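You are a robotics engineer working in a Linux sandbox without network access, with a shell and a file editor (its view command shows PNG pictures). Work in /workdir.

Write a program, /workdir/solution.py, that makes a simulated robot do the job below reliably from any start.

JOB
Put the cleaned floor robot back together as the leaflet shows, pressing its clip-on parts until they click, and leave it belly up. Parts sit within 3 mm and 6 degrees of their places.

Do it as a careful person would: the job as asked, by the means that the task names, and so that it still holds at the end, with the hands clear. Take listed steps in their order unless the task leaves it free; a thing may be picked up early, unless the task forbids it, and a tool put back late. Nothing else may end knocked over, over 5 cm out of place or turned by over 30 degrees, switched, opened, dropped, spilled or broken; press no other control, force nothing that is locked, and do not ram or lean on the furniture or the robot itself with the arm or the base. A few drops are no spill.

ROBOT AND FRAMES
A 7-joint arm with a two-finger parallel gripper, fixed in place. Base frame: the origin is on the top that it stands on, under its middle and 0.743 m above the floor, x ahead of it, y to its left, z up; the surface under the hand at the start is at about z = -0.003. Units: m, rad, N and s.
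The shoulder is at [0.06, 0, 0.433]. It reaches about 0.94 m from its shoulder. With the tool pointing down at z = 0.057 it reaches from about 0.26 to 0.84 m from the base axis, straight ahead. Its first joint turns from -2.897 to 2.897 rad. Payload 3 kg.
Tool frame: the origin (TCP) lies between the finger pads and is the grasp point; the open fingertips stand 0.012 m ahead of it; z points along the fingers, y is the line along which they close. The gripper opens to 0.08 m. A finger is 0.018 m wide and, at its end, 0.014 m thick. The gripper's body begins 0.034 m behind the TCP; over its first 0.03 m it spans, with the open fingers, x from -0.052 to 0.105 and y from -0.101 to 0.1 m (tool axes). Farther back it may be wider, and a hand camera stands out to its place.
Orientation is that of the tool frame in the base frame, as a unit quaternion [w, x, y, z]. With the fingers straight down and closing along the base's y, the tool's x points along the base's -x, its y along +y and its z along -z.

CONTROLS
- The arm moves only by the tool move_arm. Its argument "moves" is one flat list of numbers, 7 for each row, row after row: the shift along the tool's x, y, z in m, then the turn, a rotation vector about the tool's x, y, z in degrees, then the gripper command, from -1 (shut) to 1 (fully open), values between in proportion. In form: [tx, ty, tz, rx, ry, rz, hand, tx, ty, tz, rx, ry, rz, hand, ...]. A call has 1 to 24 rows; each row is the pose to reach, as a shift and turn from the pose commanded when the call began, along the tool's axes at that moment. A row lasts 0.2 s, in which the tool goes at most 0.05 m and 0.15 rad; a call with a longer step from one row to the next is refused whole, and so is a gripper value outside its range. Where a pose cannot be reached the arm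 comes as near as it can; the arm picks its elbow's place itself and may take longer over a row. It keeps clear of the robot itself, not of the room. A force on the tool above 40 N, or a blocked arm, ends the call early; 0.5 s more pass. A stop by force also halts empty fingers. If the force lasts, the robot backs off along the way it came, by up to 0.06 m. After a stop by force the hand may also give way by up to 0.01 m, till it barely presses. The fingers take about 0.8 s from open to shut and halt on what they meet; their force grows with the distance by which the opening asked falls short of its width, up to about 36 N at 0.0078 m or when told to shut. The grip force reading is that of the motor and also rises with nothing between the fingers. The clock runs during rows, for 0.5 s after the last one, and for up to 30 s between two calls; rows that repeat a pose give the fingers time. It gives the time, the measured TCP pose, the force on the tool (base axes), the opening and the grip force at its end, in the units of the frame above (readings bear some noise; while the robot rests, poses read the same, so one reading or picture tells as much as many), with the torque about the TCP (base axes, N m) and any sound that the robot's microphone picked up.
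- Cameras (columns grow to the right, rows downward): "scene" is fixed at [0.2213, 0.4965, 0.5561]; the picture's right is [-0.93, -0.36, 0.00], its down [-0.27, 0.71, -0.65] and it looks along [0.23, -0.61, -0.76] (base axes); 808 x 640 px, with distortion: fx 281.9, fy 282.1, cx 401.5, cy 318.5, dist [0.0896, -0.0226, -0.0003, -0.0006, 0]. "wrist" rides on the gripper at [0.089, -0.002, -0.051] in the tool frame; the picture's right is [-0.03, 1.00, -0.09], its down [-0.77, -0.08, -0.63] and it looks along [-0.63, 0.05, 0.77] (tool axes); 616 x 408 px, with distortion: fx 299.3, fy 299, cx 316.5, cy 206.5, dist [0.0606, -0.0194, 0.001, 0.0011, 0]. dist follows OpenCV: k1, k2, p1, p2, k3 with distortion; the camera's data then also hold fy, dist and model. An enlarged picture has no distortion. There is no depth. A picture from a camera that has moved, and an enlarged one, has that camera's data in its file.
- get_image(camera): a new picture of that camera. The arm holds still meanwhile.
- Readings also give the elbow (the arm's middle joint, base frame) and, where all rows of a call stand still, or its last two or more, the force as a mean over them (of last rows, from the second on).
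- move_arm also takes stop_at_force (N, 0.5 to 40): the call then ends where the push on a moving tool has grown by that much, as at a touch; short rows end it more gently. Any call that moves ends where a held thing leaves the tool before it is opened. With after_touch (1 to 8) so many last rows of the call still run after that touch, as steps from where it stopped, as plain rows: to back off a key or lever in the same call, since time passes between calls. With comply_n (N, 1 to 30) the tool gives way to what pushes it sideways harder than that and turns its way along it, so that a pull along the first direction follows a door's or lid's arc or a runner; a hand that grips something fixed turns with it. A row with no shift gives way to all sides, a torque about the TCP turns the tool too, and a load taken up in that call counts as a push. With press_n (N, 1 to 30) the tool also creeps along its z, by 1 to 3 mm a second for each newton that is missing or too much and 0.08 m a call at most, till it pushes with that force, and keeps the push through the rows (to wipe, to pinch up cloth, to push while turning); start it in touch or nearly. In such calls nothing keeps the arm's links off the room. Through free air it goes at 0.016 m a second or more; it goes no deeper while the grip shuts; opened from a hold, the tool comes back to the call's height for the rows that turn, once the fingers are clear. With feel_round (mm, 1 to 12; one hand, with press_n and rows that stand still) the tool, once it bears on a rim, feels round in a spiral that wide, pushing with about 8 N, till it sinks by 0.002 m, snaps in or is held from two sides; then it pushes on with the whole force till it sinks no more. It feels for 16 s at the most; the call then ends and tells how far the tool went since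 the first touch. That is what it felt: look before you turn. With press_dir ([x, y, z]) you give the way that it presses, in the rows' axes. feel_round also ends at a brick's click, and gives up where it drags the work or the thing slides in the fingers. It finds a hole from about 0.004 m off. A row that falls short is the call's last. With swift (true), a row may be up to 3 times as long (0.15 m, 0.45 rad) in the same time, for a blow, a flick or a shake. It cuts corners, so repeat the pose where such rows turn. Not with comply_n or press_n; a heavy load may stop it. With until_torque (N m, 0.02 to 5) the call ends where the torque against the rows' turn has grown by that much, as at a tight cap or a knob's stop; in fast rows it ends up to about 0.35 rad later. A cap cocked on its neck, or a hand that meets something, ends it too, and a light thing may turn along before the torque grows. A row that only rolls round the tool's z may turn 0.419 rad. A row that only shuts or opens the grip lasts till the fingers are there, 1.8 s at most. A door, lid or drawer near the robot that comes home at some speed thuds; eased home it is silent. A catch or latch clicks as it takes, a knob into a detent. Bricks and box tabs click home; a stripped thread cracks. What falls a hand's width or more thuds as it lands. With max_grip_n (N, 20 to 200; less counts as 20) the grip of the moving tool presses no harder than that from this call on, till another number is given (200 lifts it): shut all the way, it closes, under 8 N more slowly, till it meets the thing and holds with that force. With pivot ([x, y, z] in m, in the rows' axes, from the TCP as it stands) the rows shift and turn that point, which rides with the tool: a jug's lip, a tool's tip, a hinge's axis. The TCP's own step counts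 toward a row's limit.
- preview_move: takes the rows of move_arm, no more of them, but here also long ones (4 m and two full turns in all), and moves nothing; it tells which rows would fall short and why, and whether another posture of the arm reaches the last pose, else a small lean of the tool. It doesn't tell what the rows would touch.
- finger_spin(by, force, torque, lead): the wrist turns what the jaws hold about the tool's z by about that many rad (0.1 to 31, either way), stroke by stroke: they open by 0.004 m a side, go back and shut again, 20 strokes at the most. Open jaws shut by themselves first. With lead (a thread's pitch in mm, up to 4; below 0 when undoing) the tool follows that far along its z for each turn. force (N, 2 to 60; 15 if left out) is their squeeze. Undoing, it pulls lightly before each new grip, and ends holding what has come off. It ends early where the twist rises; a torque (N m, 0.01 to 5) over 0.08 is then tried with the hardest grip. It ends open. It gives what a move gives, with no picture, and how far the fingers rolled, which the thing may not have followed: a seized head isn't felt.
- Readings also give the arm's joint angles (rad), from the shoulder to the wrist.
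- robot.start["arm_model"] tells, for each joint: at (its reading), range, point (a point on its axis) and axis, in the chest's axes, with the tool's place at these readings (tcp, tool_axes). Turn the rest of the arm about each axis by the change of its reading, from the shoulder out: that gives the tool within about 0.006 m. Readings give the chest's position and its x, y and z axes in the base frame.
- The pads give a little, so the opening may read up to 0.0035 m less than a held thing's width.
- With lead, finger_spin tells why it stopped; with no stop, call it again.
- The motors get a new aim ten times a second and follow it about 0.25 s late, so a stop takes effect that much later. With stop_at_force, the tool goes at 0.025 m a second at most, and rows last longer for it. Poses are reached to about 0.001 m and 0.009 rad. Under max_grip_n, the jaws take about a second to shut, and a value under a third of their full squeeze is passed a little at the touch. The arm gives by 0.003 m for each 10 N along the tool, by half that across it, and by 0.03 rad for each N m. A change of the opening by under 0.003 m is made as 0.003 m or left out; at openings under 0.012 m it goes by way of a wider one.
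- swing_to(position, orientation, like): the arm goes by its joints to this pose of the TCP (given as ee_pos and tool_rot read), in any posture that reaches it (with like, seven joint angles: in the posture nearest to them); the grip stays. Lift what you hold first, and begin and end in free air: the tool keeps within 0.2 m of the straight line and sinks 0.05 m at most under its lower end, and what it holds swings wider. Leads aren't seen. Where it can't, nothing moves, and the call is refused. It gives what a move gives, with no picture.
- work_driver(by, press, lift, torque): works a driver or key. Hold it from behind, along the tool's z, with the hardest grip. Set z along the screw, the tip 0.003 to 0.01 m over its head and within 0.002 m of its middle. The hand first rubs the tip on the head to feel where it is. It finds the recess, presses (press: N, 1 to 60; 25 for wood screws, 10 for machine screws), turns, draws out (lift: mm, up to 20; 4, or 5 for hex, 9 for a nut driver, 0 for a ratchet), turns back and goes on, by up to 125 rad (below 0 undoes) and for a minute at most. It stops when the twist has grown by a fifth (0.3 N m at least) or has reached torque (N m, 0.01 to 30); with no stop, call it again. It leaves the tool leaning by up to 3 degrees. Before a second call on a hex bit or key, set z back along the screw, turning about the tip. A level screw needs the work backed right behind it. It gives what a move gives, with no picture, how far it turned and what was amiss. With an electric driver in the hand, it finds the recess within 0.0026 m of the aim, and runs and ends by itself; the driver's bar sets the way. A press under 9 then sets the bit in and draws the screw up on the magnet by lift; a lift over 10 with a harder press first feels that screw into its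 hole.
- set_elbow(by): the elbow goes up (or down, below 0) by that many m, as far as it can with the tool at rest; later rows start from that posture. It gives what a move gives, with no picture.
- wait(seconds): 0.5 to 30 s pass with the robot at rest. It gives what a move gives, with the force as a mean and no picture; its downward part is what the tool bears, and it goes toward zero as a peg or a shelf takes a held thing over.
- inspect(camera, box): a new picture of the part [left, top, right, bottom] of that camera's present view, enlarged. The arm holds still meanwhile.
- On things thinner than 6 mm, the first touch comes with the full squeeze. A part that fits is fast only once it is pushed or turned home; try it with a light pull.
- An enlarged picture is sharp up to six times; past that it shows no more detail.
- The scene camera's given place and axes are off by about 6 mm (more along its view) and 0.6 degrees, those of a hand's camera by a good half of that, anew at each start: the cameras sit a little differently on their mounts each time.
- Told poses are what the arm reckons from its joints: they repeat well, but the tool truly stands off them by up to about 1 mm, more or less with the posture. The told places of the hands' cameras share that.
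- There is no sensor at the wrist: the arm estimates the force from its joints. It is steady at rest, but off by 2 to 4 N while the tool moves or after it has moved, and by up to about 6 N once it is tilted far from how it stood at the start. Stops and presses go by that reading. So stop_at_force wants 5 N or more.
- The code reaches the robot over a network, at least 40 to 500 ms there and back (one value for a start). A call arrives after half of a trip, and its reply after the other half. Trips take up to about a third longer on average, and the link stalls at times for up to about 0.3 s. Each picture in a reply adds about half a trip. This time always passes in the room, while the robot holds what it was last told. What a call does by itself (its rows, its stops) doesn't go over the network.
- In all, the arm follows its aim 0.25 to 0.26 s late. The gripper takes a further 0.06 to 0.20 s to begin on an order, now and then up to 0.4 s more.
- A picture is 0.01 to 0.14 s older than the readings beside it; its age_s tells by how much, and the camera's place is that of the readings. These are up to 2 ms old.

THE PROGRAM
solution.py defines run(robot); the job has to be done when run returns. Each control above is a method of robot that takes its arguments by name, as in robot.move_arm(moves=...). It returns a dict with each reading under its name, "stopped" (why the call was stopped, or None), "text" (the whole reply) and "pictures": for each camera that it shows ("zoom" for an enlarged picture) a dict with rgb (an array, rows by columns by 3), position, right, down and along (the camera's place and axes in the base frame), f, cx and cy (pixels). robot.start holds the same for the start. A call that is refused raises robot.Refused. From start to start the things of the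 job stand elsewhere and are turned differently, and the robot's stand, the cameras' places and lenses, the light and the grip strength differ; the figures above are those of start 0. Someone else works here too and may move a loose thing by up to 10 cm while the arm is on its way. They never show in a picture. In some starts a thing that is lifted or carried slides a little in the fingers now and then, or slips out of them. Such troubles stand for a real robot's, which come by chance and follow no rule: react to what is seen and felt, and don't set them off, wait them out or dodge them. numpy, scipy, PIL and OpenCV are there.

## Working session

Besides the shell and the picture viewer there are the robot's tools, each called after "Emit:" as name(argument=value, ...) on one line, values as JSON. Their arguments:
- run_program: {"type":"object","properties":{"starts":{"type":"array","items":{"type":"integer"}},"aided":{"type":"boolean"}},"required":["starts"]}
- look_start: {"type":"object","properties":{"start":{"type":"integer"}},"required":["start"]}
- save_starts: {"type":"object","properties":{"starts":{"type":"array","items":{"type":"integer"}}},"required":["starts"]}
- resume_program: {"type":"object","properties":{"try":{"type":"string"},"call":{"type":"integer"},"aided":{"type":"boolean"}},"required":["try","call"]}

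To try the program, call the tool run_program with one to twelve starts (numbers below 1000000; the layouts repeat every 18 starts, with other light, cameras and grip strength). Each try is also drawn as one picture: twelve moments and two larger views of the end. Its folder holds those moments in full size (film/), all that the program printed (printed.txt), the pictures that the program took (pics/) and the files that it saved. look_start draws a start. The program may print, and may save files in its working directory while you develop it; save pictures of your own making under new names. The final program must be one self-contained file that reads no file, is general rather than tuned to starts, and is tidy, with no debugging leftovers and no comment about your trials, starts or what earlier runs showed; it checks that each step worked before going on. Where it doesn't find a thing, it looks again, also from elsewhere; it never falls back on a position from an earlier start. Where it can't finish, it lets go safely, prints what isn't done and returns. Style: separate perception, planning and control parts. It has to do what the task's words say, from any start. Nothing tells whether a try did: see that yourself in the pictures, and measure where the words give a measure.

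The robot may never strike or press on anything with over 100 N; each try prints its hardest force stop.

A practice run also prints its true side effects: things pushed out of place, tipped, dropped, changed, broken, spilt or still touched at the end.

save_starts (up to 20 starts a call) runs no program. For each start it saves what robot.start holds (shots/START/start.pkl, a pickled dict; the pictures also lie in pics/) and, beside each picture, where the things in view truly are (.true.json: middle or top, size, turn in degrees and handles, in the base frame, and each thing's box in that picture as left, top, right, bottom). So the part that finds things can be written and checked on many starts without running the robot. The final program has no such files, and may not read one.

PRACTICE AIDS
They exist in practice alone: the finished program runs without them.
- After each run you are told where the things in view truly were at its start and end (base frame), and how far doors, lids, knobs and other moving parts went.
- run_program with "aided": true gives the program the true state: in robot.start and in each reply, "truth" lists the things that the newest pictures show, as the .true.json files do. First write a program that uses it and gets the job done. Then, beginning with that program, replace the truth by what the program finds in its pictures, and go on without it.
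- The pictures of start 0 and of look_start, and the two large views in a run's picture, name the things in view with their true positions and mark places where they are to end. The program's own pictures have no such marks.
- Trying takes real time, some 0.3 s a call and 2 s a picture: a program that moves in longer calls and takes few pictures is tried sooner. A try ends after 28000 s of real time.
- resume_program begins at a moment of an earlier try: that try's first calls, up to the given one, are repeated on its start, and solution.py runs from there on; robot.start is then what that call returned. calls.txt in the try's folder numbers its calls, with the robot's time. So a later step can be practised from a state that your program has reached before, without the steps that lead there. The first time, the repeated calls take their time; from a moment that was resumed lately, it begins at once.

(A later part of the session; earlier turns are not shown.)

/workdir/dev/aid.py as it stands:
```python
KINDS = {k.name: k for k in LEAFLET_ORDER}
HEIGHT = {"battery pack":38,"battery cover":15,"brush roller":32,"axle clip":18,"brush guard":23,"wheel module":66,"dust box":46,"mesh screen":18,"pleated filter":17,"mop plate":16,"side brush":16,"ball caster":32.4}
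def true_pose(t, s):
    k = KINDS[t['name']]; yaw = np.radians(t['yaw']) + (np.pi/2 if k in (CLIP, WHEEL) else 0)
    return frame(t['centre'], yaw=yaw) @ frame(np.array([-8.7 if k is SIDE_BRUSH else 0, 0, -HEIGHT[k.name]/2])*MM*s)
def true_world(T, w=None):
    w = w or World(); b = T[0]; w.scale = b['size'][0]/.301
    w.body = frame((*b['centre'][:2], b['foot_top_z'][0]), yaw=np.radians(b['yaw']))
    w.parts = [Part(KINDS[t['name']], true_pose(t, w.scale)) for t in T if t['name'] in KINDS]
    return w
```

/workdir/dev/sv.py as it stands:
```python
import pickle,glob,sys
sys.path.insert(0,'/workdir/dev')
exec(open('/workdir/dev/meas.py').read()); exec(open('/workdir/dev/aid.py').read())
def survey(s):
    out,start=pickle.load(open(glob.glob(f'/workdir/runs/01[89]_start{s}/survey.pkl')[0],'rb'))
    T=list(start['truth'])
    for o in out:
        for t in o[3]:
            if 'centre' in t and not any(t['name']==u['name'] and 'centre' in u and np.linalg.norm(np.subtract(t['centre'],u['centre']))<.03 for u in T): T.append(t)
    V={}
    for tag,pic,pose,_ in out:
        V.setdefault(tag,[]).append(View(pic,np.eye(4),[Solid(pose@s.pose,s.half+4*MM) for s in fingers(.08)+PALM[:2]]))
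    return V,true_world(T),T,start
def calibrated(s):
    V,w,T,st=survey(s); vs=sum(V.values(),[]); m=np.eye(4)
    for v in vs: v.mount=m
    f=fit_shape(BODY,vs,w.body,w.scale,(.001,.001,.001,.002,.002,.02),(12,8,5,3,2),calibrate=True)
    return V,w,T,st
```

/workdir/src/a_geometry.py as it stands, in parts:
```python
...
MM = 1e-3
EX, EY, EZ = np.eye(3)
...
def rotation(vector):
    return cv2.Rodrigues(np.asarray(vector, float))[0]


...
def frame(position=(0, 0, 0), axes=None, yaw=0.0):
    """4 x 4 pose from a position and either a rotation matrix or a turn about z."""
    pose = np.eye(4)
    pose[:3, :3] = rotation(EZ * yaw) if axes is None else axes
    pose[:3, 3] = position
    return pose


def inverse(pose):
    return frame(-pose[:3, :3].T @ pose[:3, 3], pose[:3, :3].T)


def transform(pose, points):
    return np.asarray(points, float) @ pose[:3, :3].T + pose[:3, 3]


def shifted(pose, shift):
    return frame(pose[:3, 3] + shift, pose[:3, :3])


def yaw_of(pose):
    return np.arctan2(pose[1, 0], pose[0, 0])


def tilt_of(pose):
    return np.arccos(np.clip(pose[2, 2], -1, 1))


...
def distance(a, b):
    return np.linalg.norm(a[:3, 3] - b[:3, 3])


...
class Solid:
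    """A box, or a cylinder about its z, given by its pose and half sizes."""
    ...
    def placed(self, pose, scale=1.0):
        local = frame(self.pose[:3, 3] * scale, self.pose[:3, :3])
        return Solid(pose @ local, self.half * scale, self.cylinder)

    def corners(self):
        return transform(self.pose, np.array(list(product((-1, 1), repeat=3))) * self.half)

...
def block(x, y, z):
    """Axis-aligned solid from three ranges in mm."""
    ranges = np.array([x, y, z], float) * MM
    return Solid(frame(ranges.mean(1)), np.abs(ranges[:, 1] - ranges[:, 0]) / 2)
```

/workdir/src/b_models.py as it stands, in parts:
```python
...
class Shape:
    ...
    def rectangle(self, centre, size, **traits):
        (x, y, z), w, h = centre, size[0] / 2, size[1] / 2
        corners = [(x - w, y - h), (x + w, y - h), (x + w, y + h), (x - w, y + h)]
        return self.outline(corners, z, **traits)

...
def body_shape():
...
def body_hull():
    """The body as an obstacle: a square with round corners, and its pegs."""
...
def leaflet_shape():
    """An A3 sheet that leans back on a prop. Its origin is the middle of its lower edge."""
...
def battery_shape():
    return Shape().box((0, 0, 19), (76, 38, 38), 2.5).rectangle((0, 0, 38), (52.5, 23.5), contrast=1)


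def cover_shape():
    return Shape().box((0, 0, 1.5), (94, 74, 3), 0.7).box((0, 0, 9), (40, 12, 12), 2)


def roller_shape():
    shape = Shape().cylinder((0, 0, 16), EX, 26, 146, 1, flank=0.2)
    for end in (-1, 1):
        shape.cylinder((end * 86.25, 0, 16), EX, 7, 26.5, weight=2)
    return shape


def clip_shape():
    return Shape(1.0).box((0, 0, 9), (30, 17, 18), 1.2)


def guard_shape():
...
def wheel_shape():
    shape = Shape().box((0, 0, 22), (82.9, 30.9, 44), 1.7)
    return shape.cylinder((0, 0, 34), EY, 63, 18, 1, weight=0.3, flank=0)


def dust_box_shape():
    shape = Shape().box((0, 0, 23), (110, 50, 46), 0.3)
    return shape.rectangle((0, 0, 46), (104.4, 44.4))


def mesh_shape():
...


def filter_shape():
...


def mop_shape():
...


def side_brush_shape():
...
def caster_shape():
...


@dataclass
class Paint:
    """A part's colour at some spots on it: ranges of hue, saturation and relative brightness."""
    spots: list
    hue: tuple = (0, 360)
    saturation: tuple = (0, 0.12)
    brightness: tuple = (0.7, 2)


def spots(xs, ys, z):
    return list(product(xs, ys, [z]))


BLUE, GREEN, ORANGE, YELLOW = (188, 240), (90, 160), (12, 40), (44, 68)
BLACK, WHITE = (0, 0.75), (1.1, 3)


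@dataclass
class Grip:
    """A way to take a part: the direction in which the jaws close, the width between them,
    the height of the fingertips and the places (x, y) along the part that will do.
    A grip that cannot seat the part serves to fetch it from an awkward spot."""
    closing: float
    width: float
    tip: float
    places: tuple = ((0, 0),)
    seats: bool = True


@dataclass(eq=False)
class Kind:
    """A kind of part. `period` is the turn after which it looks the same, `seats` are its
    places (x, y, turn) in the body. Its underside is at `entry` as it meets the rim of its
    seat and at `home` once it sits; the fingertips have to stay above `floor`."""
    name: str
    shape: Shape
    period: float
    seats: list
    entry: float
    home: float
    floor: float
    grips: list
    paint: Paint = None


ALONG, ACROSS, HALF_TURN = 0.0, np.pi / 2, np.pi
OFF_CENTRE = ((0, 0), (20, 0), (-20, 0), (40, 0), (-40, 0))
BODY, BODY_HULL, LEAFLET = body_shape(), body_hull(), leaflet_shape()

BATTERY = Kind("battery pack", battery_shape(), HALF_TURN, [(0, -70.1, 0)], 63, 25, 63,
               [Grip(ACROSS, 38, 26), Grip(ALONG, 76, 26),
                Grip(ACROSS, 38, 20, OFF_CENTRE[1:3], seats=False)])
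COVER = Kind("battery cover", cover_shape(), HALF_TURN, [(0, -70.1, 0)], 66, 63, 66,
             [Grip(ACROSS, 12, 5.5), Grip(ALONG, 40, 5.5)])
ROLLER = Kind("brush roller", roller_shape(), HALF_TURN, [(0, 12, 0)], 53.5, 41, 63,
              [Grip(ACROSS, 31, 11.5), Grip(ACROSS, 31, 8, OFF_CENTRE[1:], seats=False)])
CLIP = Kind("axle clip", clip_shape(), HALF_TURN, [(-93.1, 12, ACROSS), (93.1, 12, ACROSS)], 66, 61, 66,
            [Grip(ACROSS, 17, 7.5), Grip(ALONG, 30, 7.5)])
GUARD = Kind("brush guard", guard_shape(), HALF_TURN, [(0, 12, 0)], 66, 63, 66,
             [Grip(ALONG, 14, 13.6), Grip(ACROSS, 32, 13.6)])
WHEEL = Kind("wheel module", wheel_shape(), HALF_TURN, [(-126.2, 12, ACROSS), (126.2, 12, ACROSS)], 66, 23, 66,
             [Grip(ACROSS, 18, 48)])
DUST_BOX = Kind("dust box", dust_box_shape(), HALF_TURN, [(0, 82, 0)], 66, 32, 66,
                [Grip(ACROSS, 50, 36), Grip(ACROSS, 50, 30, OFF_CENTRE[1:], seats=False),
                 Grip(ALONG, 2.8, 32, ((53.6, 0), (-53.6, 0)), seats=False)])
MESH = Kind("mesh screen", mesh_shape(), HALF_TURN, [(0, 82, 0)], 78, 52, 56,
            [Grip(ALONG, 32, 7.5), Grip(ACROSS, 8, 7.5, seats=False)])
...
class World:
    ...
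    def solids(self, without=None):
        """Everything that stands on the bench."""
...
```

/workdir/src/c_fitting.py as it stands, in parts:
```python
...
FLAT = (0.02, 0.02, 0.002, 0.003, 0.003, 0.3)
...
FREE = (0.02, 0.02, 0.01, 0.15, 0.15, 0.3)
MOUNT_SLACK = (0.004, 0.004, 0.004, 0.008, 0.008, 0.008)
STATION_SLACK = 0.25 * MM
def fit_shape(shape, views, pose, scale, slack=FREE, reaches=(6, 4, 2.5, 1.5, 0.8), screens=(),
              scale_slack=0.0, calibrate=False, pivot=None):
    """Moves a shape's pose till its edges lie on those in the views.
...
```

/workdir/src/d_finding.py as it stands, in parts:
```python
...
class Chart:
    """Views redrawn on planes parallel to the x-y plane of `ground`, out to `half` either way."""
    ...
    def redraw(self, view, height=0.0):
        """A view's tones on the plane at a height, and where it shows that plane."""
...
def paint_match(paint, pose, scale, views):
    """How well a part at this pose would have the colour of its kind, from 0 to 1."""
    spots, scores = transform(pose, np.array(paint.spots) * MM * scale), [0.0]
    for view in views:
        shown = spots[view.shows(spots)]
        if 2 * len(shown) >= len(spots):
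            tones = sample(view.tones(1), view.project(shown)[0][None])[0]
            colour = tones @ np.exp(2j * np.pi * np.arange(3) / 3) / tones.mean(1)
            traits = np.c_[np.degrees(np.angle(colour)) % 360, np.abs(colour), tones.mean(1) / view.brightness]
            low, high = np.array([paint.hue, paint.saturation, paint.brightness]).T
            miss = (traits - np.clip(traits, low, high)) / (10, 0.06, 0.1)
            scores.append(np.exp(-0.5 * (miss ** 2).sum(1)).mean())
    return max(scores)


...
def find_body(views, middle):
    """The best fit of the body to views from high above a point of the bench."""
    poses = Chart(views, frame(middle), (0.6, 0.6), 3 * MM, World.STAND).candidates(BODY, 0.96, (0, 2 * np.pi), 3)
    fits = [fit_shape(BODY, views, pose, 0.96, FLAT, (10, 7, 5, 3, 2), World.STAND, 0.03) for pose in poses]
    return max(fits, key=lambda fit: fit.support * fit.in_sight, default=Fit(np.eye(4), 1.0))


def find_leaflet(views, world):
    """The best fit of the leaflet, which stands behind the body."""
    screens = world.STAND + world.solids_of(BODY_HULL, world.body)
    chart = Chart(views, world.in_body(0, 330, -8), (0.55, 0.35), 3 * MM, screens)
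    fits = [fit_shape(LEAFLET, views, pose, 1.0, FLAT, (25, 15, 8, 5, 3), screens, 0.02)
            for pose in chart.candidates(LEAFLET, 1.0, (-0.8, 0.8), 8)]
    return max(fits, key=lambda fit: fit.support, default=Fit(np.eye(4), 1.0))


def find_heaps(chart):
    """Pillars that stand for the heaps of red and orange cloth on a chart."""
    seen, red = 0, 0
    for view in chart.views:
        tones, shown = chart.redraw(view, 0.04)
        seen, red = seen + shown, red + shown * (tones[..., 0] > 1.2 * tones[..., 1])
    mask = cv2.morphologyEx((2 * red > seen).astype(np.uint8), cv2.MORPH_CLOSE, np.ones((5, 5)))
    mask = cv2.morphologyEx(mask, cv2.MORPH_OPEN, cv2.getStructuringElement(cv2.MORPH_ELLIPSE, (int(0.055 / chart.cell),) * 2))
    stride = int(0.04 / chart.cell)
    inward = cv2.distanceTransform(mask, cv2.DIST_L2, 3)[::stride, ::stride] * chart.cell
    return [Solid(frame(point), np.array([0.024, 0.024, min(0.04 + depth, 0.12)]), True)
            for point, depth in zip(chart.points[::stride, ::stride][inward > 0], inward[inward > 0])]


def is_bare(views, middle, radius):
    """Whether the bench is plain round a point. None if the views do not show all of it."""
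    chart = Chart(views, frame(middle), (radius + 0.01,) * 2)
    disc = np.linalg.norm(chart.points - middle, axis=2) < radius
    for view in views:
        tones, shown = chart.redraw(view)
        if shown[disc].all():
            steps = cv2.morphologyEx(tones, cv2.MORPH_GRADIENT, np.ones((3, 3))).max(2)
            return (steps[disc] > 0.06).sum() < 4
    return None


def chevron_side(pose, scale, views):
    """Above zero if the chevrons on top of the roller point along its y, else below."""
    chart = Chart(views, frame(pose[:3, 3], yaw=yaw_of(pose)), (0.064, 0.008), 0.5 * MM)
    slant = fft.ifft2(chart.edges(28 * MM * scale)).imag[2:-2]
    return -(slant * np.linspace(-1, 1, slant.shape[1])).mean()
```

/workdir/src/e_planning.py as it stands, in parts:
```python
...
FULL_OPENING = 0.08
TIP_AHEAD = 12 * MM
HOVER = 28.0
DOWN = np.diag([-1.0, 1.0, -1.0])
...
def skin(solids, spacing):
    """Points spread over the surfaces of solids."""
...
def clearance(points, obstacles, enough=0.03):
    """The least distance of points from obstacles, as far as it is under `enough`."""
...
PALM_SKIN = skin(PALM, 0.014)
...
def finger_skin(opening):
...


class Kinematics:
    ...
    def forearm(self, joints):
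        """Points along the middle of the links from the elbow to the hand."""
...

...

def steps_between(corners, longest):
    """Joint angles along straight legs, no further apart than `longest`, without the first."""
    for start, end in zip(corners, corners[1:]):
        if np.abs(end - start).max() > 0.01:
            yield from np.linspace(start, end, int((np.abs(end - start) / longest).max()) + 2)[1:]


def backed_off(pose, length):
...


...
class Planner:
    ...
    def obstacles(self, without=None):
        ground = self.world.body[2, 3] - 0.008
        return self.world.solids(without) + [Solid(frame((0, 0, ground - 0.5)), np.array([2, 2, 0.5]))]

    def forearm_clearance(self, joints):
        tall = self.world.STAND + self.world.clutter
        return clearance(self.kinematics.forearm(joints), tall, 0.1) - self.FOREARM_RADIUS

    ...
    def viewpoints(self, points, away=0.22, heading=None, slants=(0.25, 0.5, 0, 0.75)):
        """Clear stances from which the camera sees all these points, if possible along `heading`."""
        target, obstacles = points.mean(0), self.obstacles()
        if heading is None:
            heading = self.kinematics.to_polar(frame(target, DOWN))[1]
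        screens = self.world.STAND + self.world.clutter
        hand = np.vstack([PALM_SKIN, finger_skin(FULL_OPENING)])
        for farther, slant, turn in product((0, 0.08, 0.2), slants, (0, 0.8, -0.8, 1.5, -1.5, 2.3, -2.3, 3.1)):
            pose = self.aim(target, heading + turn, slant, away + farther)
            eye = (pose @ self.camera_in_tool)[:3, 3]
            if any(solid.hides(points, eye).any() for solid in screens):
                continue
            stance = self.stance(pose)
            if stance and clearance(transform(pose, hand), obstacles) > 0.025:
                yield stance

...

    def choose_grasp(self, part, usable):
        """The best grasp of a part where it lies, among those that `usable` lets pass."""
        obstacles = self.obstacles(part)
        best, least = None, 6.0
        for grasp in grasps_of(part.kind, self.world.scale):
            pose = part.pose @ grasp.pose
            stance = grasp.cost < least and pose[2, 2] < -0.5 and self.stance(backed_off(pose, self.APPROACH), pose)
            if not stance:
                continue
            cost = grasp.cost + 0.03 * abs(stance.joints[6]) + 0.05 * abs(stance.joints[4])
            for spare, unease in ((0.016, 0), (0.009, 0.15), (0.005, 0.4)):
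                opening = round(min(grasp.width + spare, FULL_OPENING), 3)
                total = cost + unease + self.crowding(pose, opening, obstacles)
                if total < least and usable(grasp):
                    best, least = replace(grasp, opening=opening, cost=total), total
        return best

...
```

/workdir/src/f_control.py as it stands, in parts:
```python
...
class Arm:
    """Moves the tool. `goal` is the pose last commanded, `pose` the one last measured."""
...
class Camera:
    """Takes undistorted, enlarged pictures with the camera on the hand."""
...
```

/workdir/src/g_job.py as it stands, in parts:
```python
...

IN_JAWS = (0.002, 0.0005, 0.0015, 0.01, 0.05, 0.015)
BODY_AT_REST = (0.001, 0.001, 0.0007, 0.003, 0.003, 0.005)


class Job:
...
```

View /workdir/v.png

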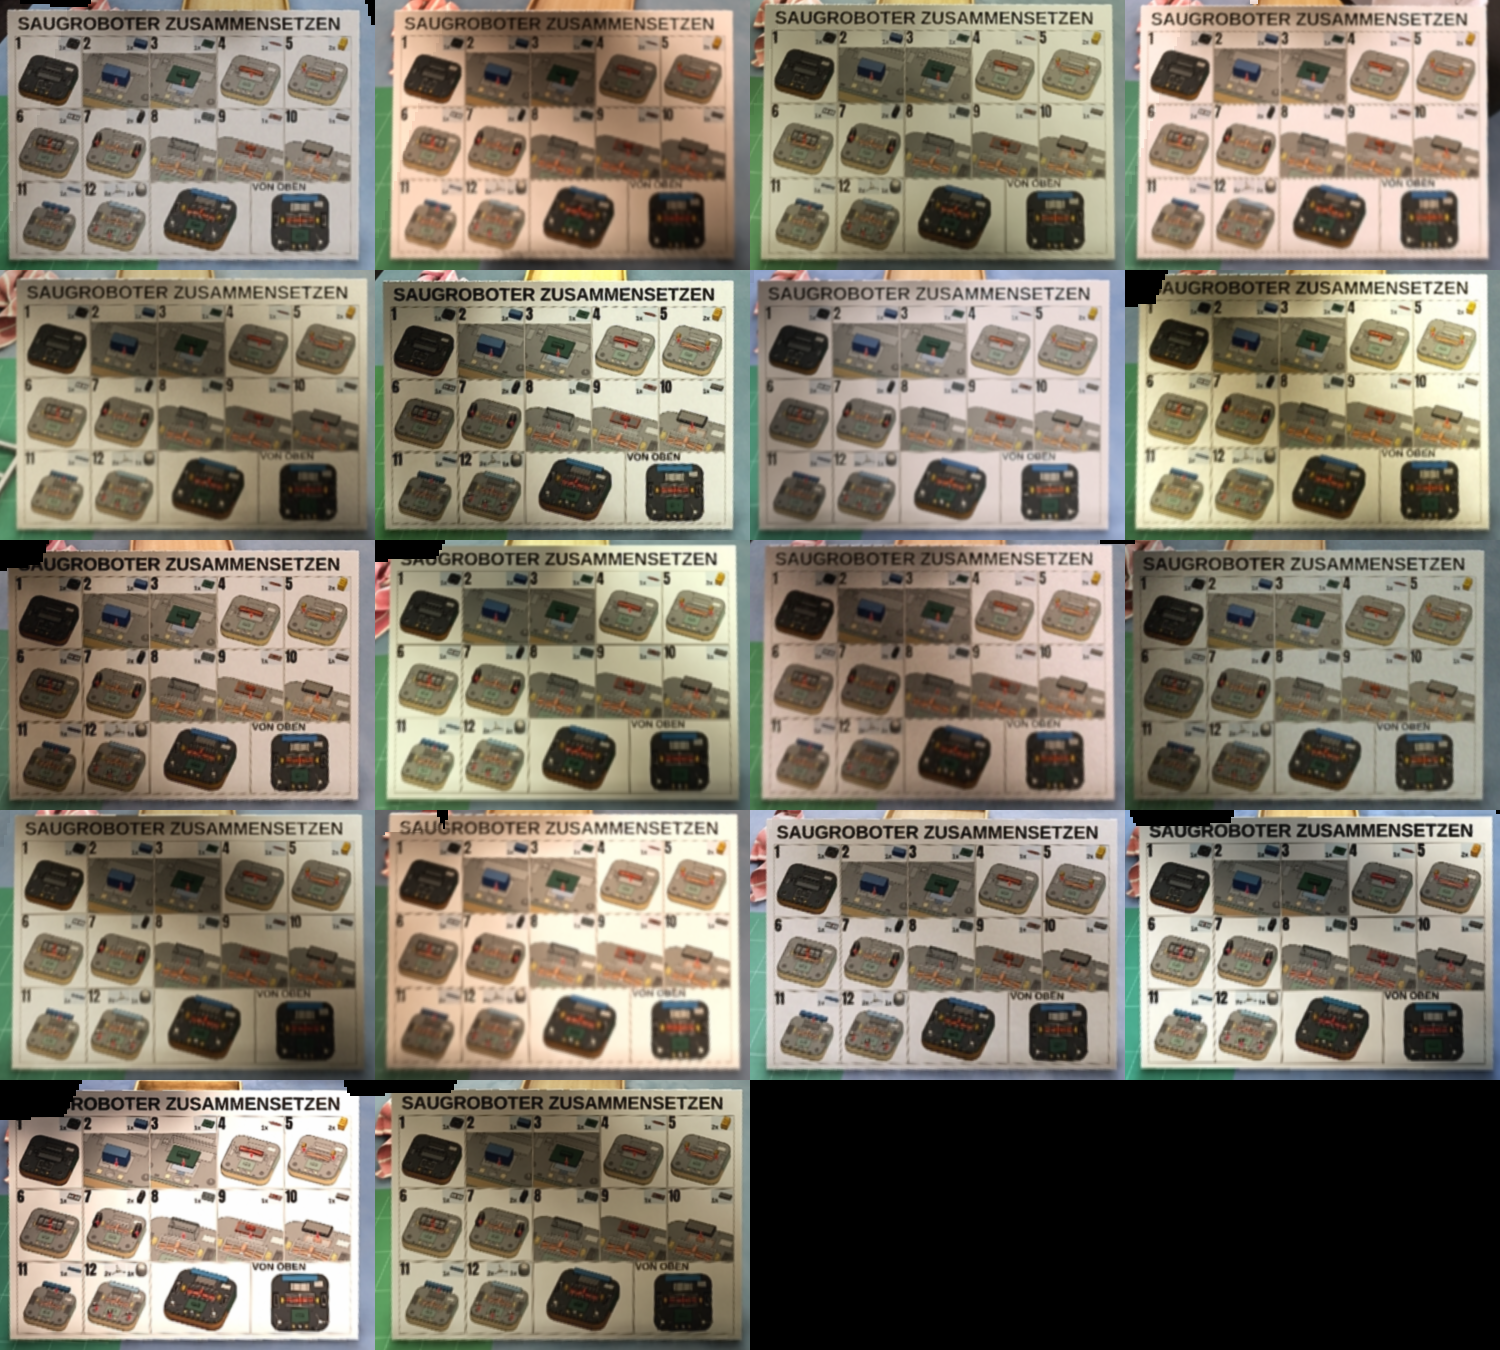

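View /workdir/v1.png

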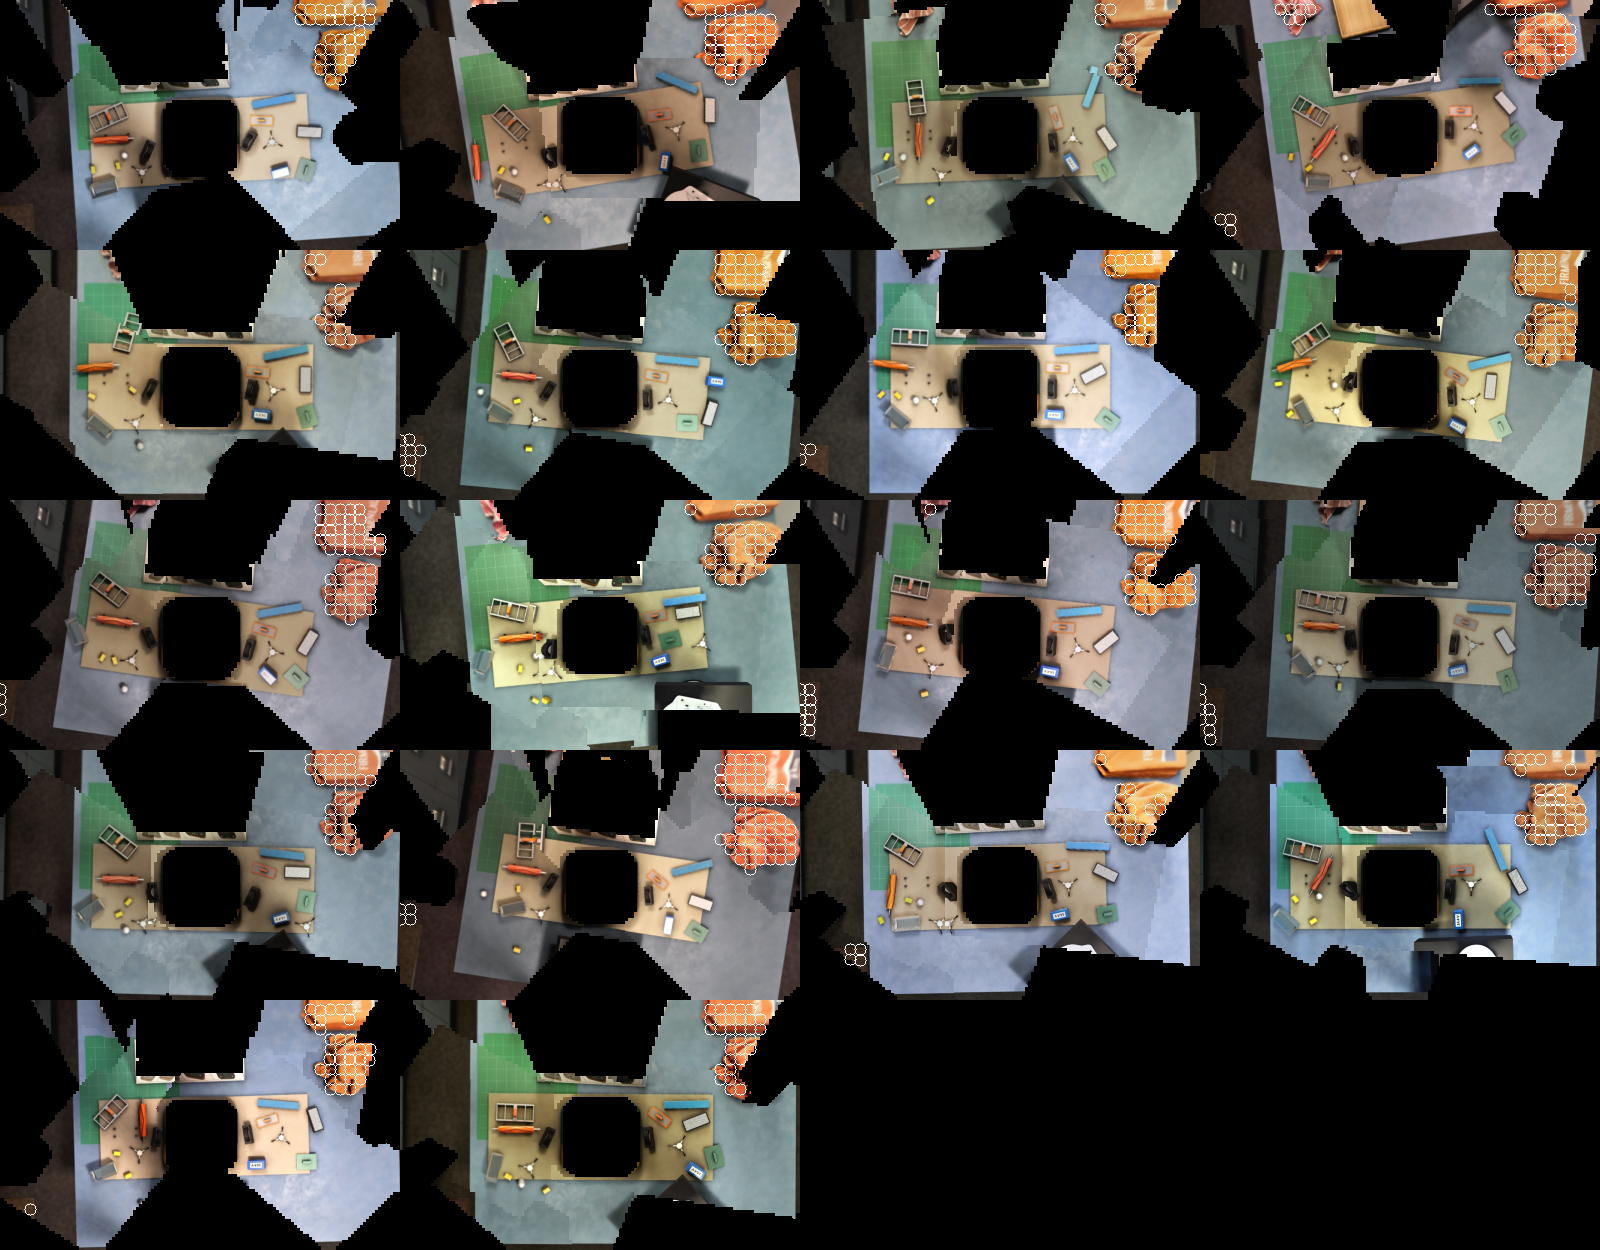

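```bash
cd /workdir && python3 - <<'E'
p='src/b_models.py';s=open(p).read()
s=s[:s.index('@dataclass\nclass Paint')]
s+='''@dataclass
class Paint:
    """A part's colour at the spots of a small grid: ranges of hue, saturation and brightness."""
    xs: tuple
    ys: tuple
    z: float
    hue: tuple = (0, 360)
    saturation: tuple = (0, 0.12)
    brightness: tuple = (0.65, 3)


@dataclass
class Grip:
    """Where the fingers go on a part: the direction in which they close, the width between them,
    the height of their tips and the places along the part's x that will do.
    A grip that cannot seat the part serves to fetch it from an awkward spot."""
    closing: float
    width: float
    tip: float
    places: tuple = (0,)
    seats: bool = True


@dataclass(eq=False)
class Kind:
    """A kind of part. `seats` are its places (x, y, turn) in the body. Its underside is at `entry`
    as it meets the rim of its seat and at `home` once it sits; gripping fingers have to stay above
    `floor`. `push` is where fingertips press it home, `period` the turn after which its shape is
    the same."""
    name: str
    shape: Shape
    paint: Paint
    seats: list
    entry: float
    home: float
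    floor: float
    grips: list
    push: Grip
    clicks: bool = False
    period: float = np.pi


ALONG, ACROSS = 0.0, np.pi / 2
OFF_CENTRE = (20, -20, 40, -40)
BLUE, GREEN, ORANGE, YELLOW = (188, 240), (90, 160), (12, 40), (44, 68)
BLACK, GREY, WHITE = (0, 0.75), (0.8, 1.15), (1.1, 3)
BODY, BODY_HULL, LEAFLET = body_shape(), body_hull(), leaflet_shape()

BATTERY = Kind(
    "battery pack", battery_shape(), Paint((-31, 31), (-10, 0, 10), 38, BLUE, (0.1, 1)),
    seats=[(0, -70.1, 0)], entry=63, home=25, floor=63, push=Grip(ALONG, 0, 38),
    grips=[Grip(ACROSS, 38, 24), Grip(ALONG, 76, 24), Grip(ACROSS, 38, 20, OFF_CENTRE[:2], seats=False)])
COVER = Kind(
    "battery cover", cover_shape(), Paint((-35, 0, 35), (-24, 24), 3, GREEN, (0.04, 0.25)),
    seats=[(0, -70.1, 0)], entry=66, home=63, floor=66, push=Grip(ALONG, 0, 15), clicks=True,
    grips=[Grip(ACROSS, 12, 5), Grip(ALONG, 40, 5)])
ROLLER = Kind(
    "brush roller", roller_shape(), Paint((-60, -30, 0, 30, 60), (-5, 5), 27, ORANGE, (0.4, 2)),
    seats=[(0, 12, 0)], entry=53.5, home=41, floor=63, push=Grip(ALONG, 0, 31),
    grips=[Grip(ACROSS, 31, 11.5), Grip(ACROSS, 31, 8, OFF_CENTRE, seats=False)])
CLIP = Kind(
    "axle clip", clip_shape(), Paint((-8, 0, 8), (-2, 2), 18, YELLOW, (0.28, 2), (0.9, 3)),
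    seats=[(-93.1, 12, ACROSS), (93.1, 12, ACROSS)], entry=66, home=60, floor=66, push=Grip(ALONG, 0, 18),
    grips=[Grip(ALONG, 30, 7.5), Grip(ACROSS, 17, 5, seats=False)])
GUARD = Kind(
    "brush guard", guard_shape(), Paint((0,), (-9, 0, 9), 23, ORANGE, (0.3, 2)),
    seats=[(0, 12, 0)], entry=66, home=63, floor=66, push=Grip(ACROSS, 0, 23), clicks=True,
    grips=[Grip(ALONG, 14, 13.6), Grip(ACROSS, 32, 13.6)])
WHEEL = Kind(
    "wheel module", wheel_shape(), Paint((-35, 0, 35), (-9, 9), 44, saturation=(0, 0.2), brightness=BLACK),
    seats=[(-126.2, 12, ACROSS), (126.2, 12, ACROSS)], entry=66, home=22, floor=78, push=Grip(ACROSS, 0, 66),
    clicks=True, grips=[Grip(ACROSS, 18, 48)])
DUST_BOX = Kind(
    "dust box", dust_box_shape(), Paint((-35, 0, 35), (-10, 10), 25, brightness=GREY),
    seats=[(0, 82, 0)], entry=66, home=30, floor=75, push=Grip(ACROSS, 41, 46),
    grips=[Grip(ACROSS, 50, 30), Grip(ACROSS, 50, 30, OFF_CENTRE, seats=False),
           Grip(ALONG, 2.8, 32, (53.6, -53.6), seats=False)])
MESH = Kind(
    "mesh screen", mesh_shape(), Paint((-10, 0, 10), (0,), 17, ORANGE, (0.2, 2)),
    seats=[(0, 82, 0)], entry=76, home=50, floor=76, push=Grip(ALONG, 0, 18),
    grips=[Grip(ALONG, 32, 7), Grip(ACROSS, 8, 7)])
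FILTER = Kind(
    "pleated filter", filter_shape(), Paint((-40, 0, 40), (-12, 12), 17, brightness=WHITE),
    seats=[(0, 82, 0)], entry=76, home=70, floor=76, push=Grip(ACROSS, 43, 16),
    grips=[Grip(ACROSS, 50, 7.5), Grip(ACROSS, 50, 6, OFF_CENTRE, seats=False)])
MOP = Kind(
    "mop plate", mop_shape(), Paint((-80, -40, 0, 40, 80), (-6, 6), 16, BLUE, (0.22, 0.5)),
    seats=[(0, 129.1, 0)], entry=74, home=66, floor=67, push=Grip(ALONG, 0, 16),
    grips=[Grip(ACROSS, 32, 4, (70, -70)), Grip(ACROSS, 32, 4, (0, *OFF_CENTRE), seats=False)])
SIDE_BRUSH = Kind(
    "side brush", side_brush_shape(), Paint((-4, 4), (-4, 4), 16, brightness=WHITE),
    seats=[(-108.1, -104.2, 0), (108.1, -104.2, 0)], entry=77.2, home=67.3, floor=67.3, push=Grip(ALONG, 0, 16),
    period=2 * np.pi / 3, grips=[Grip(turn, 24, 8.8) for turn in np.radians([30, 90, 150])])
CASTER = Kind(
    "ball caster", caster_shape(), Paint((-3, 3), (-3, 3), 30, brightness=WHITE),
    seats=[(0, -127.3, 0)], entry=66, home=50, floor=67, push=Grip(ALONG, 0, 32.4),
    period=np.pi / 6, grips=[Grip(turn, 27.8, 12) for turn in np.radians(range(0, 180, 30))])

LEAFLET_ORDER = [BATTERY, COVER, ROLLER, CLIP, GUARD, WHEEL, DUST_BOX, MESH, FILTER, MOP, SIDE_BRUSH, CASTER]


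@dataclass(eq=False)
class Part:
    kind: Kind
    pose: np.ndarray
    seat: tuple = None


class World:
    """What is known of the bench."""
    STAND = [block((-210, 152), (-128, 218), (82, 102)),
             Solid(frame((0, 0, 0.04)), np.array([0.122, 0.122, 0.05]), True),
             Solid(frame((0.06, 0, 0.32)), np.array([0.085, 0.085, 0.22]), True),
             Solid(frame((-0.155, 0.175, 0.6)), np.array([0.04, 0.04, 0.5]), True)]

    def __init__(self):
        self.body, self.scale = np.eye(4), 1.0
        self.parts, self.leaflet, self.heaps = [], [], []
        self.bench = None

    def in_body(self, x, y, z, yaw=0.0):
        return self.body @ frame(np.array([x, y, z]) * MM * self.scale, yaw=yaw)

    def in_seat(self, seat, height):
        return self.in_body(*seat[:2], height, seat[2])

    def height_of(self, pose):
        """How high a pose is in the body, in the models' mm."""
        return (inverse(self.body) @ pose)[2, 3] / self.scale / MM

    def move_body(self, pose):
        for part in self.parts:
            if part.seat:
                part.pose = pose @ inverse(self.body) @ part.pose
        self.body = pose

    def loose(self, kind):
        return [part for part in self.parts if part.kind is kind and not part.seat]

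    def free_seats(self, kind):
        taken = [part.seat[:2] for part in self.parts if part.kind is kind and part.seat]
        return [seat for seat in kind.seats if seat[:2] not in taken]

    def lacks(self, kind):
        return len(self.loose(kind)) < len(self.free_seats(kind))

    def solids_of(self, shape, pose):
        return [solid.placed(pose, self.scale) for solid in shape.solids]

    def corners_of(self, shape, pose):
        return np.vstack([solid.corners() for solid in self.solids_of(shape, pose)])

    def footprint(self, shape, pose):
        return cv2.convexHull(self.corners_of(shape, pose)[:, :2].astype(np.float32))

    def tall(self):
        return self.STAND + self.leaflet

    def kit(self, without=None):
        """The solids of the parts."""
        return [solid for part in self.parts if part is not without
                for solid in self.solids_of(part.kind.shape, part.pose)]

    def hull(self):
        return self.solids_of(BODY_HULL, self.body)


'''
open(p,'w').write(s)

p='src/d_finding.py';s=open(p).read()
s=s.replace("np.array(paint.spots) * MM * scale), [0.0]","np.array(list(product(paint.xs, paint.ys, [paint.z]))) * MM * scale)\n    scores = [0.0]").replace("spots, scores = transform","spots = transform")
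s=s.replace("world.STAND + world.solids_of(BODY_HULL, world.body)","world.STAND + world.hull()").replace("world.in_body(0, 330, -8), (0.55, 0.35)","world.in_body(0, 400, -8), (0.55, 0.3)")
s=s.replace("return max(fits, key=lambda fit: fit.support, default","return max(fits, key=lambda fit: fit.support * fit.in_sight, default").replace("1.2 * tones[..., 1]","1.22 * tones[..., 1]")
a=s.index('def is_bare');b=s.index('def chevron_side')
s=s[:a]+'''def is_bare(views, pose, half):
    """Whether the bench is plain in a rectangle. None if no view shows all of it."""
    chart = Chart(views, pose, half)
    for view in views:
        tones, shown = chart.redraw(view)
        if shown.all():
            return bool((cv2.morphologyEx(tones, cv2.MORPH_GRADIENT, np.ones((3, 3))).max(2) > 0.06).sum() < 4)
    return None


def fit_resting(kind, views, pose, scale, ground, reaches, screens):
    """The better fit of a part: from the pose given, or from lying flat at the height `ground`."""
    level = frame((*pose[:2, 3], ground), yaw=yaw_of(pose))
    level = fit_shape(kind.shape, views, level, scale, FLAT, (8, 5, 3), screens).pose
    return max((fit_shape(kind.shape, views, guess, scale, FREE, widths, screens)
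                for guess, widths in ((pose, reaches), (level, (2, 1.2, 0.8)))), key=lambda fit: fit.support)


def fit_held(shape, views, tool, held, scale):
    """The fit of a part between the fingers, which may have slid or turned from the pose `held`."""
    best = fit_shape(shape, views, tool @ held, scale, IN_JAWS, (2, 1.2, 0.6), pivot=tool)
    needed = best.support + 0.02
    slides = [(x, z, 0) for x, z in product((-5, 0, 5), (0, 4))] + [(0, 0, 0.12), (0, 0, -0.12)]
    for rank, (x, z, pitch) in enumerate(slides + list(product((0, -9, 9), (1, 8), (0, 0.2, -0.2, 0.45, -0.45)))):
        if rank >= len(slides) and best.support > 0.8:
            break
        pivot = tool @ frame((x * MM, 0, z * MM), rotation(EY * pitch))
        fit = fit_shape(shape, views, pivot @ held, scale, SLID_IN_JAWS, (5, 3, 1.5, 0.8), pivot=pivot)
        if fit.support > needed:
            best, needed = fit, fit.support
    return best


'''+s[b:]
open(p,'w').write(s)
p='src/c_fitting.py';s=open(p).read()
s=s.replace("MOUNT_SLACK =","IN_JAWS = (0.002, 0.0005, 0.0015, 0.01, 0.05, 0.015)\nSLID_IN_JAWS = (0.006, 0.0005, 0.004, 0.01, 0.2, 0.015)\nUNMOVED = (0.001, 0.001, 0.0007, 0.003, 0.003, 0.005)\nMOUNT_SLACK =",1);open(p,'w').write(s)

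p='src/e_planning.py';s=open(p).read()
a=s.index('@dataclass(eq=False)\nclass Grasp');b=s.index('def steps_between')
s=s[:a]+'''@dataclass(eq=False)
class Grasp:
    """The tool's pose in the part's frame, with the width held and the opening on the way in."""
    pose: np.ndarray
    width: float
    seats: bool
    cost: float
    opening: float = FULL_OPENING


def tool_on_part(grip, scale, place=0.0, turn=0.0, pitch=0.0, lean=0.0):
    """The tool's pose in the part's frame; it is pitched about the closing line and leans across it."""
    lowest = TIP_AHEAD * np.cos(pitch) + 9 * MM * abs(np.sin(pitch))
    axes = rotation(EZ * (grip.closing + turn - np.pi / 2)) @ DOWN @ rotation(EY * pitch)
    upright = frame(np.array([place, 0, grip.tip]) * MM * scale + lowest * EZ, axes)
    return upright @ frame(7 * MM * EZ, rotation(EX * lean)) @ frame(-7 * MM * EZ)


def grasps_of(kind, scale):
    """All grasps of a kind of part, the plainest first."""
    grasps, leans = [], (0, 0.15, -0.15, 0.3, -0.3) if kind is ROLLER else (0,)
    for rank, grip in enumerate(kind.grips):
        for place, turn, pitch, lean in product(grip.places, (0, np.pi), np.radians(range(-50, 51, 10)), leans):
            seats = grip.seats and pitch == 0 and lean == 0
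            cost = 0.1 * min(rank, 1) + (not seats) * (1 + 0.01 * abs(place)) + abs(pitch) + 2 * abs(lean)
            grasps.append(Grasp(tool_on_part(grip, scale, place, turn, pitch, lean), grip.width * MM * scale, seats, cost))
    return sorted(grasps, key=lambda grasp: grasp.cost)


def deepest(kind, tool, width, scale):
    """The height to which a part can be lowered into its seat with the tool at this pose on it."""
    tips = transform(tool, finger_skin(round(width, 3))) / scale / MM
    inside_dust_box = kind is MESH and np.abs(tips[:, 1]).max() < 19
    return kind.home if inside_dust_box else max(kind.home, kind.floor + 1.2 - tips[:, 2].min())


'''+s[b:]
s=s.replace('''        return self.world.solids(without) + [Solid(frame((0, 0, ground - 0.5)), np.array([2, 2, 0.5]))]''','''        return world.tall() + world.heaps + world.hull() + world.kit(without) + [table]''').replace('''        ground = self.world.body[2, 3] - 0.008
''','''        world = self.world
        table = Solid(frame((0, 0, world.body[2, 3] - 0.508)), np.array([2, 2, 0.5]))
''').replace('''        tall = self.world.STAND + self.world.clutter
        return clearance(self.kinematics.forearm(joints), tall, 0.1)''','''        return clearance(self.kinematics.forearm(joints), self.world.tall(), 0.1)''').replace('''        screens = self.world.STAND + self.world.clutter
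''','').replace("for solid in screens):","for solid in self.world.tall()):")
s=s[:s.index('    def choose_grasp')]+'''    def choose_grasp(self, part, pose, dearest=6.0):
        """The best grasp of a part that lies at a pose, or None."""
        obstacles, best = self.obstacles(part), None
        for grasp in grasps_of(part.kind, self.world.scale):
            tool = pose @ grasp.pose
            stance = grasp.cost < dearest and tool[2, 2] < -0.5 and self.stance(backed_off(tool, self.APPROACH), tool)
            if not stance:
                continue
            cost = grasp.cost + 0.03 * abs(stance.joints[6]) + 0.05 * abs(stance.joints[4])
            for spare, unease in ((0.016, 0), (0.009, 0.15), (0.005, 0.4)):
                opening = round(min(grasp.width + spare, FULL_OPENING), 3)
                total = cost + unease + self.crowding(tool, opening, obstacles)
                if total < dearest and (not grasp.seats or self.choose_seat(part, grasp.pose)):
                    best, dearest = replace(grasp, opening=opening, cost=total), total
        return best

    def choose_seat(self, part, tool):
        """The free seat (x, y, turn) that is easiest to fill with the tool at this pose on a part."""
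        kind, obstacles = part.kind, self.obstacles(part)
        best, least = None, np.inf
        turns = [0] if kind is ROLLER else np.arange(0, 6.28, kind.period)
        for (x, y, yaw), turn in product(self.world.free_seats(kind), turns):
            above, lowest = (self.world.in_body(x, y, z, yaw + turn) @ tool for z in (kind.entry + HOVER, kind.home))
            stance = self.stance(above, lowest)
            room = clearance(transform(lowest, PALM_SKIN), obstacles, 0.02)
            if stance and room > 0.004:
                cost = 0.1 * abs(stance.joints[4]) + 0.05 * abs(stance.joints[6]) - 30 * room + distance(above, part.pose)
                if cost < least:
                    best, least = (x, y, yaw + turn), cost
        return best

    def choose_push(self, part, joints):
        """The tool's pose on a part in its seat from which to press it, nearest to these joint angles."""
        push, obstacles, options = part.kind.push, self.obstacles(part), []
        for turn in np.arange(0, 6.28, np.pi if push.width else np.pi / 4):
            tool = tool_on_part(push, self.world.scale, turn=turn)
            lowest = self.world.in_seat(part.seat, part.kind.home) @ tool
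            stance = self.stance(backed_off(part.pose @ tool, 0.01), lowest)
            if stance:
                crowding = self.crowding(backed_off(lowest, 0.002), round(push.width * MM, 3), obstacles)
                options.append((3 * crowding + np.abs(stance.joints - joints).sum(), tool))
        return min(options, key=lambda option: option[0], default=(0, None))[1]

    def free_places(self, part):
        """Poses on the bench, the handiest first, at which a part would lie clear of all else."""
        world, obstacles = self.world, self.obstacles(part)[:-1]
        points = skin(world.solids_of(part.kind.shape, np.eye(4)), 0.02)
        grid = [frame((x, y, world.body[2, 3])) for x, y in product(np.arange(-0.9, 0.9, 0.025), repeat=2)
                if cv2.pointPolygonTest(world.bench, (x, y), True) > 0.02
                and 0.3 < np.hypot(*((x, y) - self.kinematics.shoulder[:2])) < 0.72]
        for place in sorted(grid, key=lambda place: distance(place, part.pose)):
            for turn in (0, 0.5, -0.5, 1, -1, 1.57, -1.57) if clearance(place[None, :3, 3], obstacles) > 0.025 else ():
                pose = place @ frame(yaw=yaw_of(part.pose) + turn)
                if clearance(transform(pose, points), obstacles) > 0.018:
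                    yield pose

    def allows_regrasp(self, part, grasp, pose):
        """Whether a part held so can be set down at a pose, and from there be taken to its seat."""
        tool = pose @ grasp.pose
        return bool(self.stance(shifted(tool, 0.03 * EZ), tool, backed_off(tool, self.APPROACH))
                    and self.crowding(tool, grasp.opening, self.obstacles(part)) < 0.3
                    and self.choose_grasp(part, pose, 0.7))


'''
open(p,'w').write(s)
E
cat > dev/p1.py <<'E'
exec(open('dev/sv.py').read())
import time
for s in map(int,sys.argv[1:]):
    V,w,T,st=calibrated(s); t=time.time(); vs=sum(V.values(),[])
    f=find_leaflet(V['leaf']+V['over'],w); w.leaflet=[q.placed(f.pose) for q in LEAFLET.solids]
    w.heaps=find_heaps(Chart(vs,w.in_body(0,50,-3),(.7,.45),4*MM,w.hull()+w.leaflet))
    w.bench=cv2.convexHull(np.vstack([w.footprint(p.kind.shape,p.pose) for p in w.parts]))
    class R: start=st
    arm=Arm(R); P=Planner(st,w,Camera(R,arm).in_tool); line=str(s)
    for k in LEAFLET_ORDER:
        for p in w.loose(k):
            n=k.name.split()[-1][:4]
            if next(P.viewpoints(w.corners_of(k.shape,p.pose)),None) is None: line+=' NOVIEW'
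            g=P.choose_grasp(p,p.pose)
            if g is None: line+=f' {n}:NONE'; p.seat=w.free_seats(k)[0]; p.pose=w.in_seat(p.seat,k.home); continue
            if g.cost>.5: line+=f' {n}:{g.cost:.1f}'
            if not g.seats:
                half=np.abs(w.corners_of(k.shape,np.eye(4))[:,:2]).max(0)+.008
                q=next((q for q in P.free_places(p) if is_bare(V['side']+V['over'],q,half) and P.allows_regrasp(p,g,q)),None)
                if q is None: line+='(nobare)'; q=next((q for q in P.free_places(p) if P.allows_regrasp(p,g,q)),None)
                if q is None: line+='(NOREST)'; p.seat=w.free_seats(k)[0]; p.pose=w.in_seat(p.seat,k.home); continue
                line+='(w%.0f t%.0f rest %.2f)'%(g.width*1e3,180-np.degrees(tilt_of(g.pose)),distance(q,p.pose)); p.pose=q; g=P.choose_grasp(p,q)
            if k is MESH: line+=' mesh%.0f'%(g.width*1e3)
            p.seat=P.choose_seat(p,g.pose); p.pose=w.in_seat(p.seat,k.home)
            if P.choose_push(p,arm.joints) is None: line+=f' {n}:NOPUSH'
    print(line,'%.0fs'%(time.time()-t),flush=True)
E
export OMP_NUM_THREADS=1 OPENBLAS_NUM_THREADS=1; (python3 dev/p1.py $(seq 18 26) > o1.txt 2>&1 & python3 dev/p1.py $(seq 27 35) > o2.txt 2>&1; wait; cat o1.txt o2.txt)
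```

```text
18 mesh8 5s
19 pack:1.9(w74 t40 rest 0.19) roll:NONE mesh8 15s
20 pack:1.7(w71 t20 rest 0.16) clip:0.9 mesh30 4s
21 clip:3.5(w16 t20 rest 0.12) clip:1.5(w16 t20 rest 0.11) box:2.0(w3 t20 rest 0.71) mesh7 9s
22 pack:2.2(w38 t20 rest 0.19) roll:1.4(nobare)(w31 t20 rest 0.10) clip:1.2(w17 t0 rest 0.05) clip:1.2(w30 t10 rest 0.06) guar:1.5(nobare)(w32 t20 rest 0.11) mesh8 10s
23 mesh8 5s
24 pack:0.8 mesh8 5s
25 pack:0.8 clip:1.3(w16 t10 rest 0.12) scre:1.5(w8 t20 rest 0.46) mesh8 6s
26 mesh8 6s
27 pack:0.7 guar:1.3(nobare)(w30 t10 rest 0.09) box:1.8(w3 t10 rest 0.10) mesh8 filt:2.2 9s
28 pack:4.1 clip:1.0 mesh8 7s
29 clip:1.2(w17 t0 rest 0.04) mesh8 5s
30 pack:1.6(w74 t30 rest 0.57) clip:0.9 guar:4.6(nobare)(w31 t10 rest 0.07) mesh8 5s
31 scre:1.5(w7 t20 rest 0.55) mesh7 7s
32 pack:4.4(w72 t10 rest 0.18) cove:1.5(nobare)(w11 t20 rest 0.74) clip:2.1(w29 t20 rest 0.18) guar:1.4(nobare)(w31 t20 rest 0.10) mesh8 11s
33 pack:2.9(w37 t0 rest 0.23) guar:1.5(nobare)(w31 t20 rest 0.11) box:1.2(w49 t10 rest 0.17) mesh8 10s
34 pack:0.6 roll:1.4(w29 t9 rest 0.29) mesh30 6s
35 pack:1.6(w75 t30 rest 0.14) roll:0.5 clip:1.1(w17 t0 rest 0.09) scre:1.1 mesh8 7s
```

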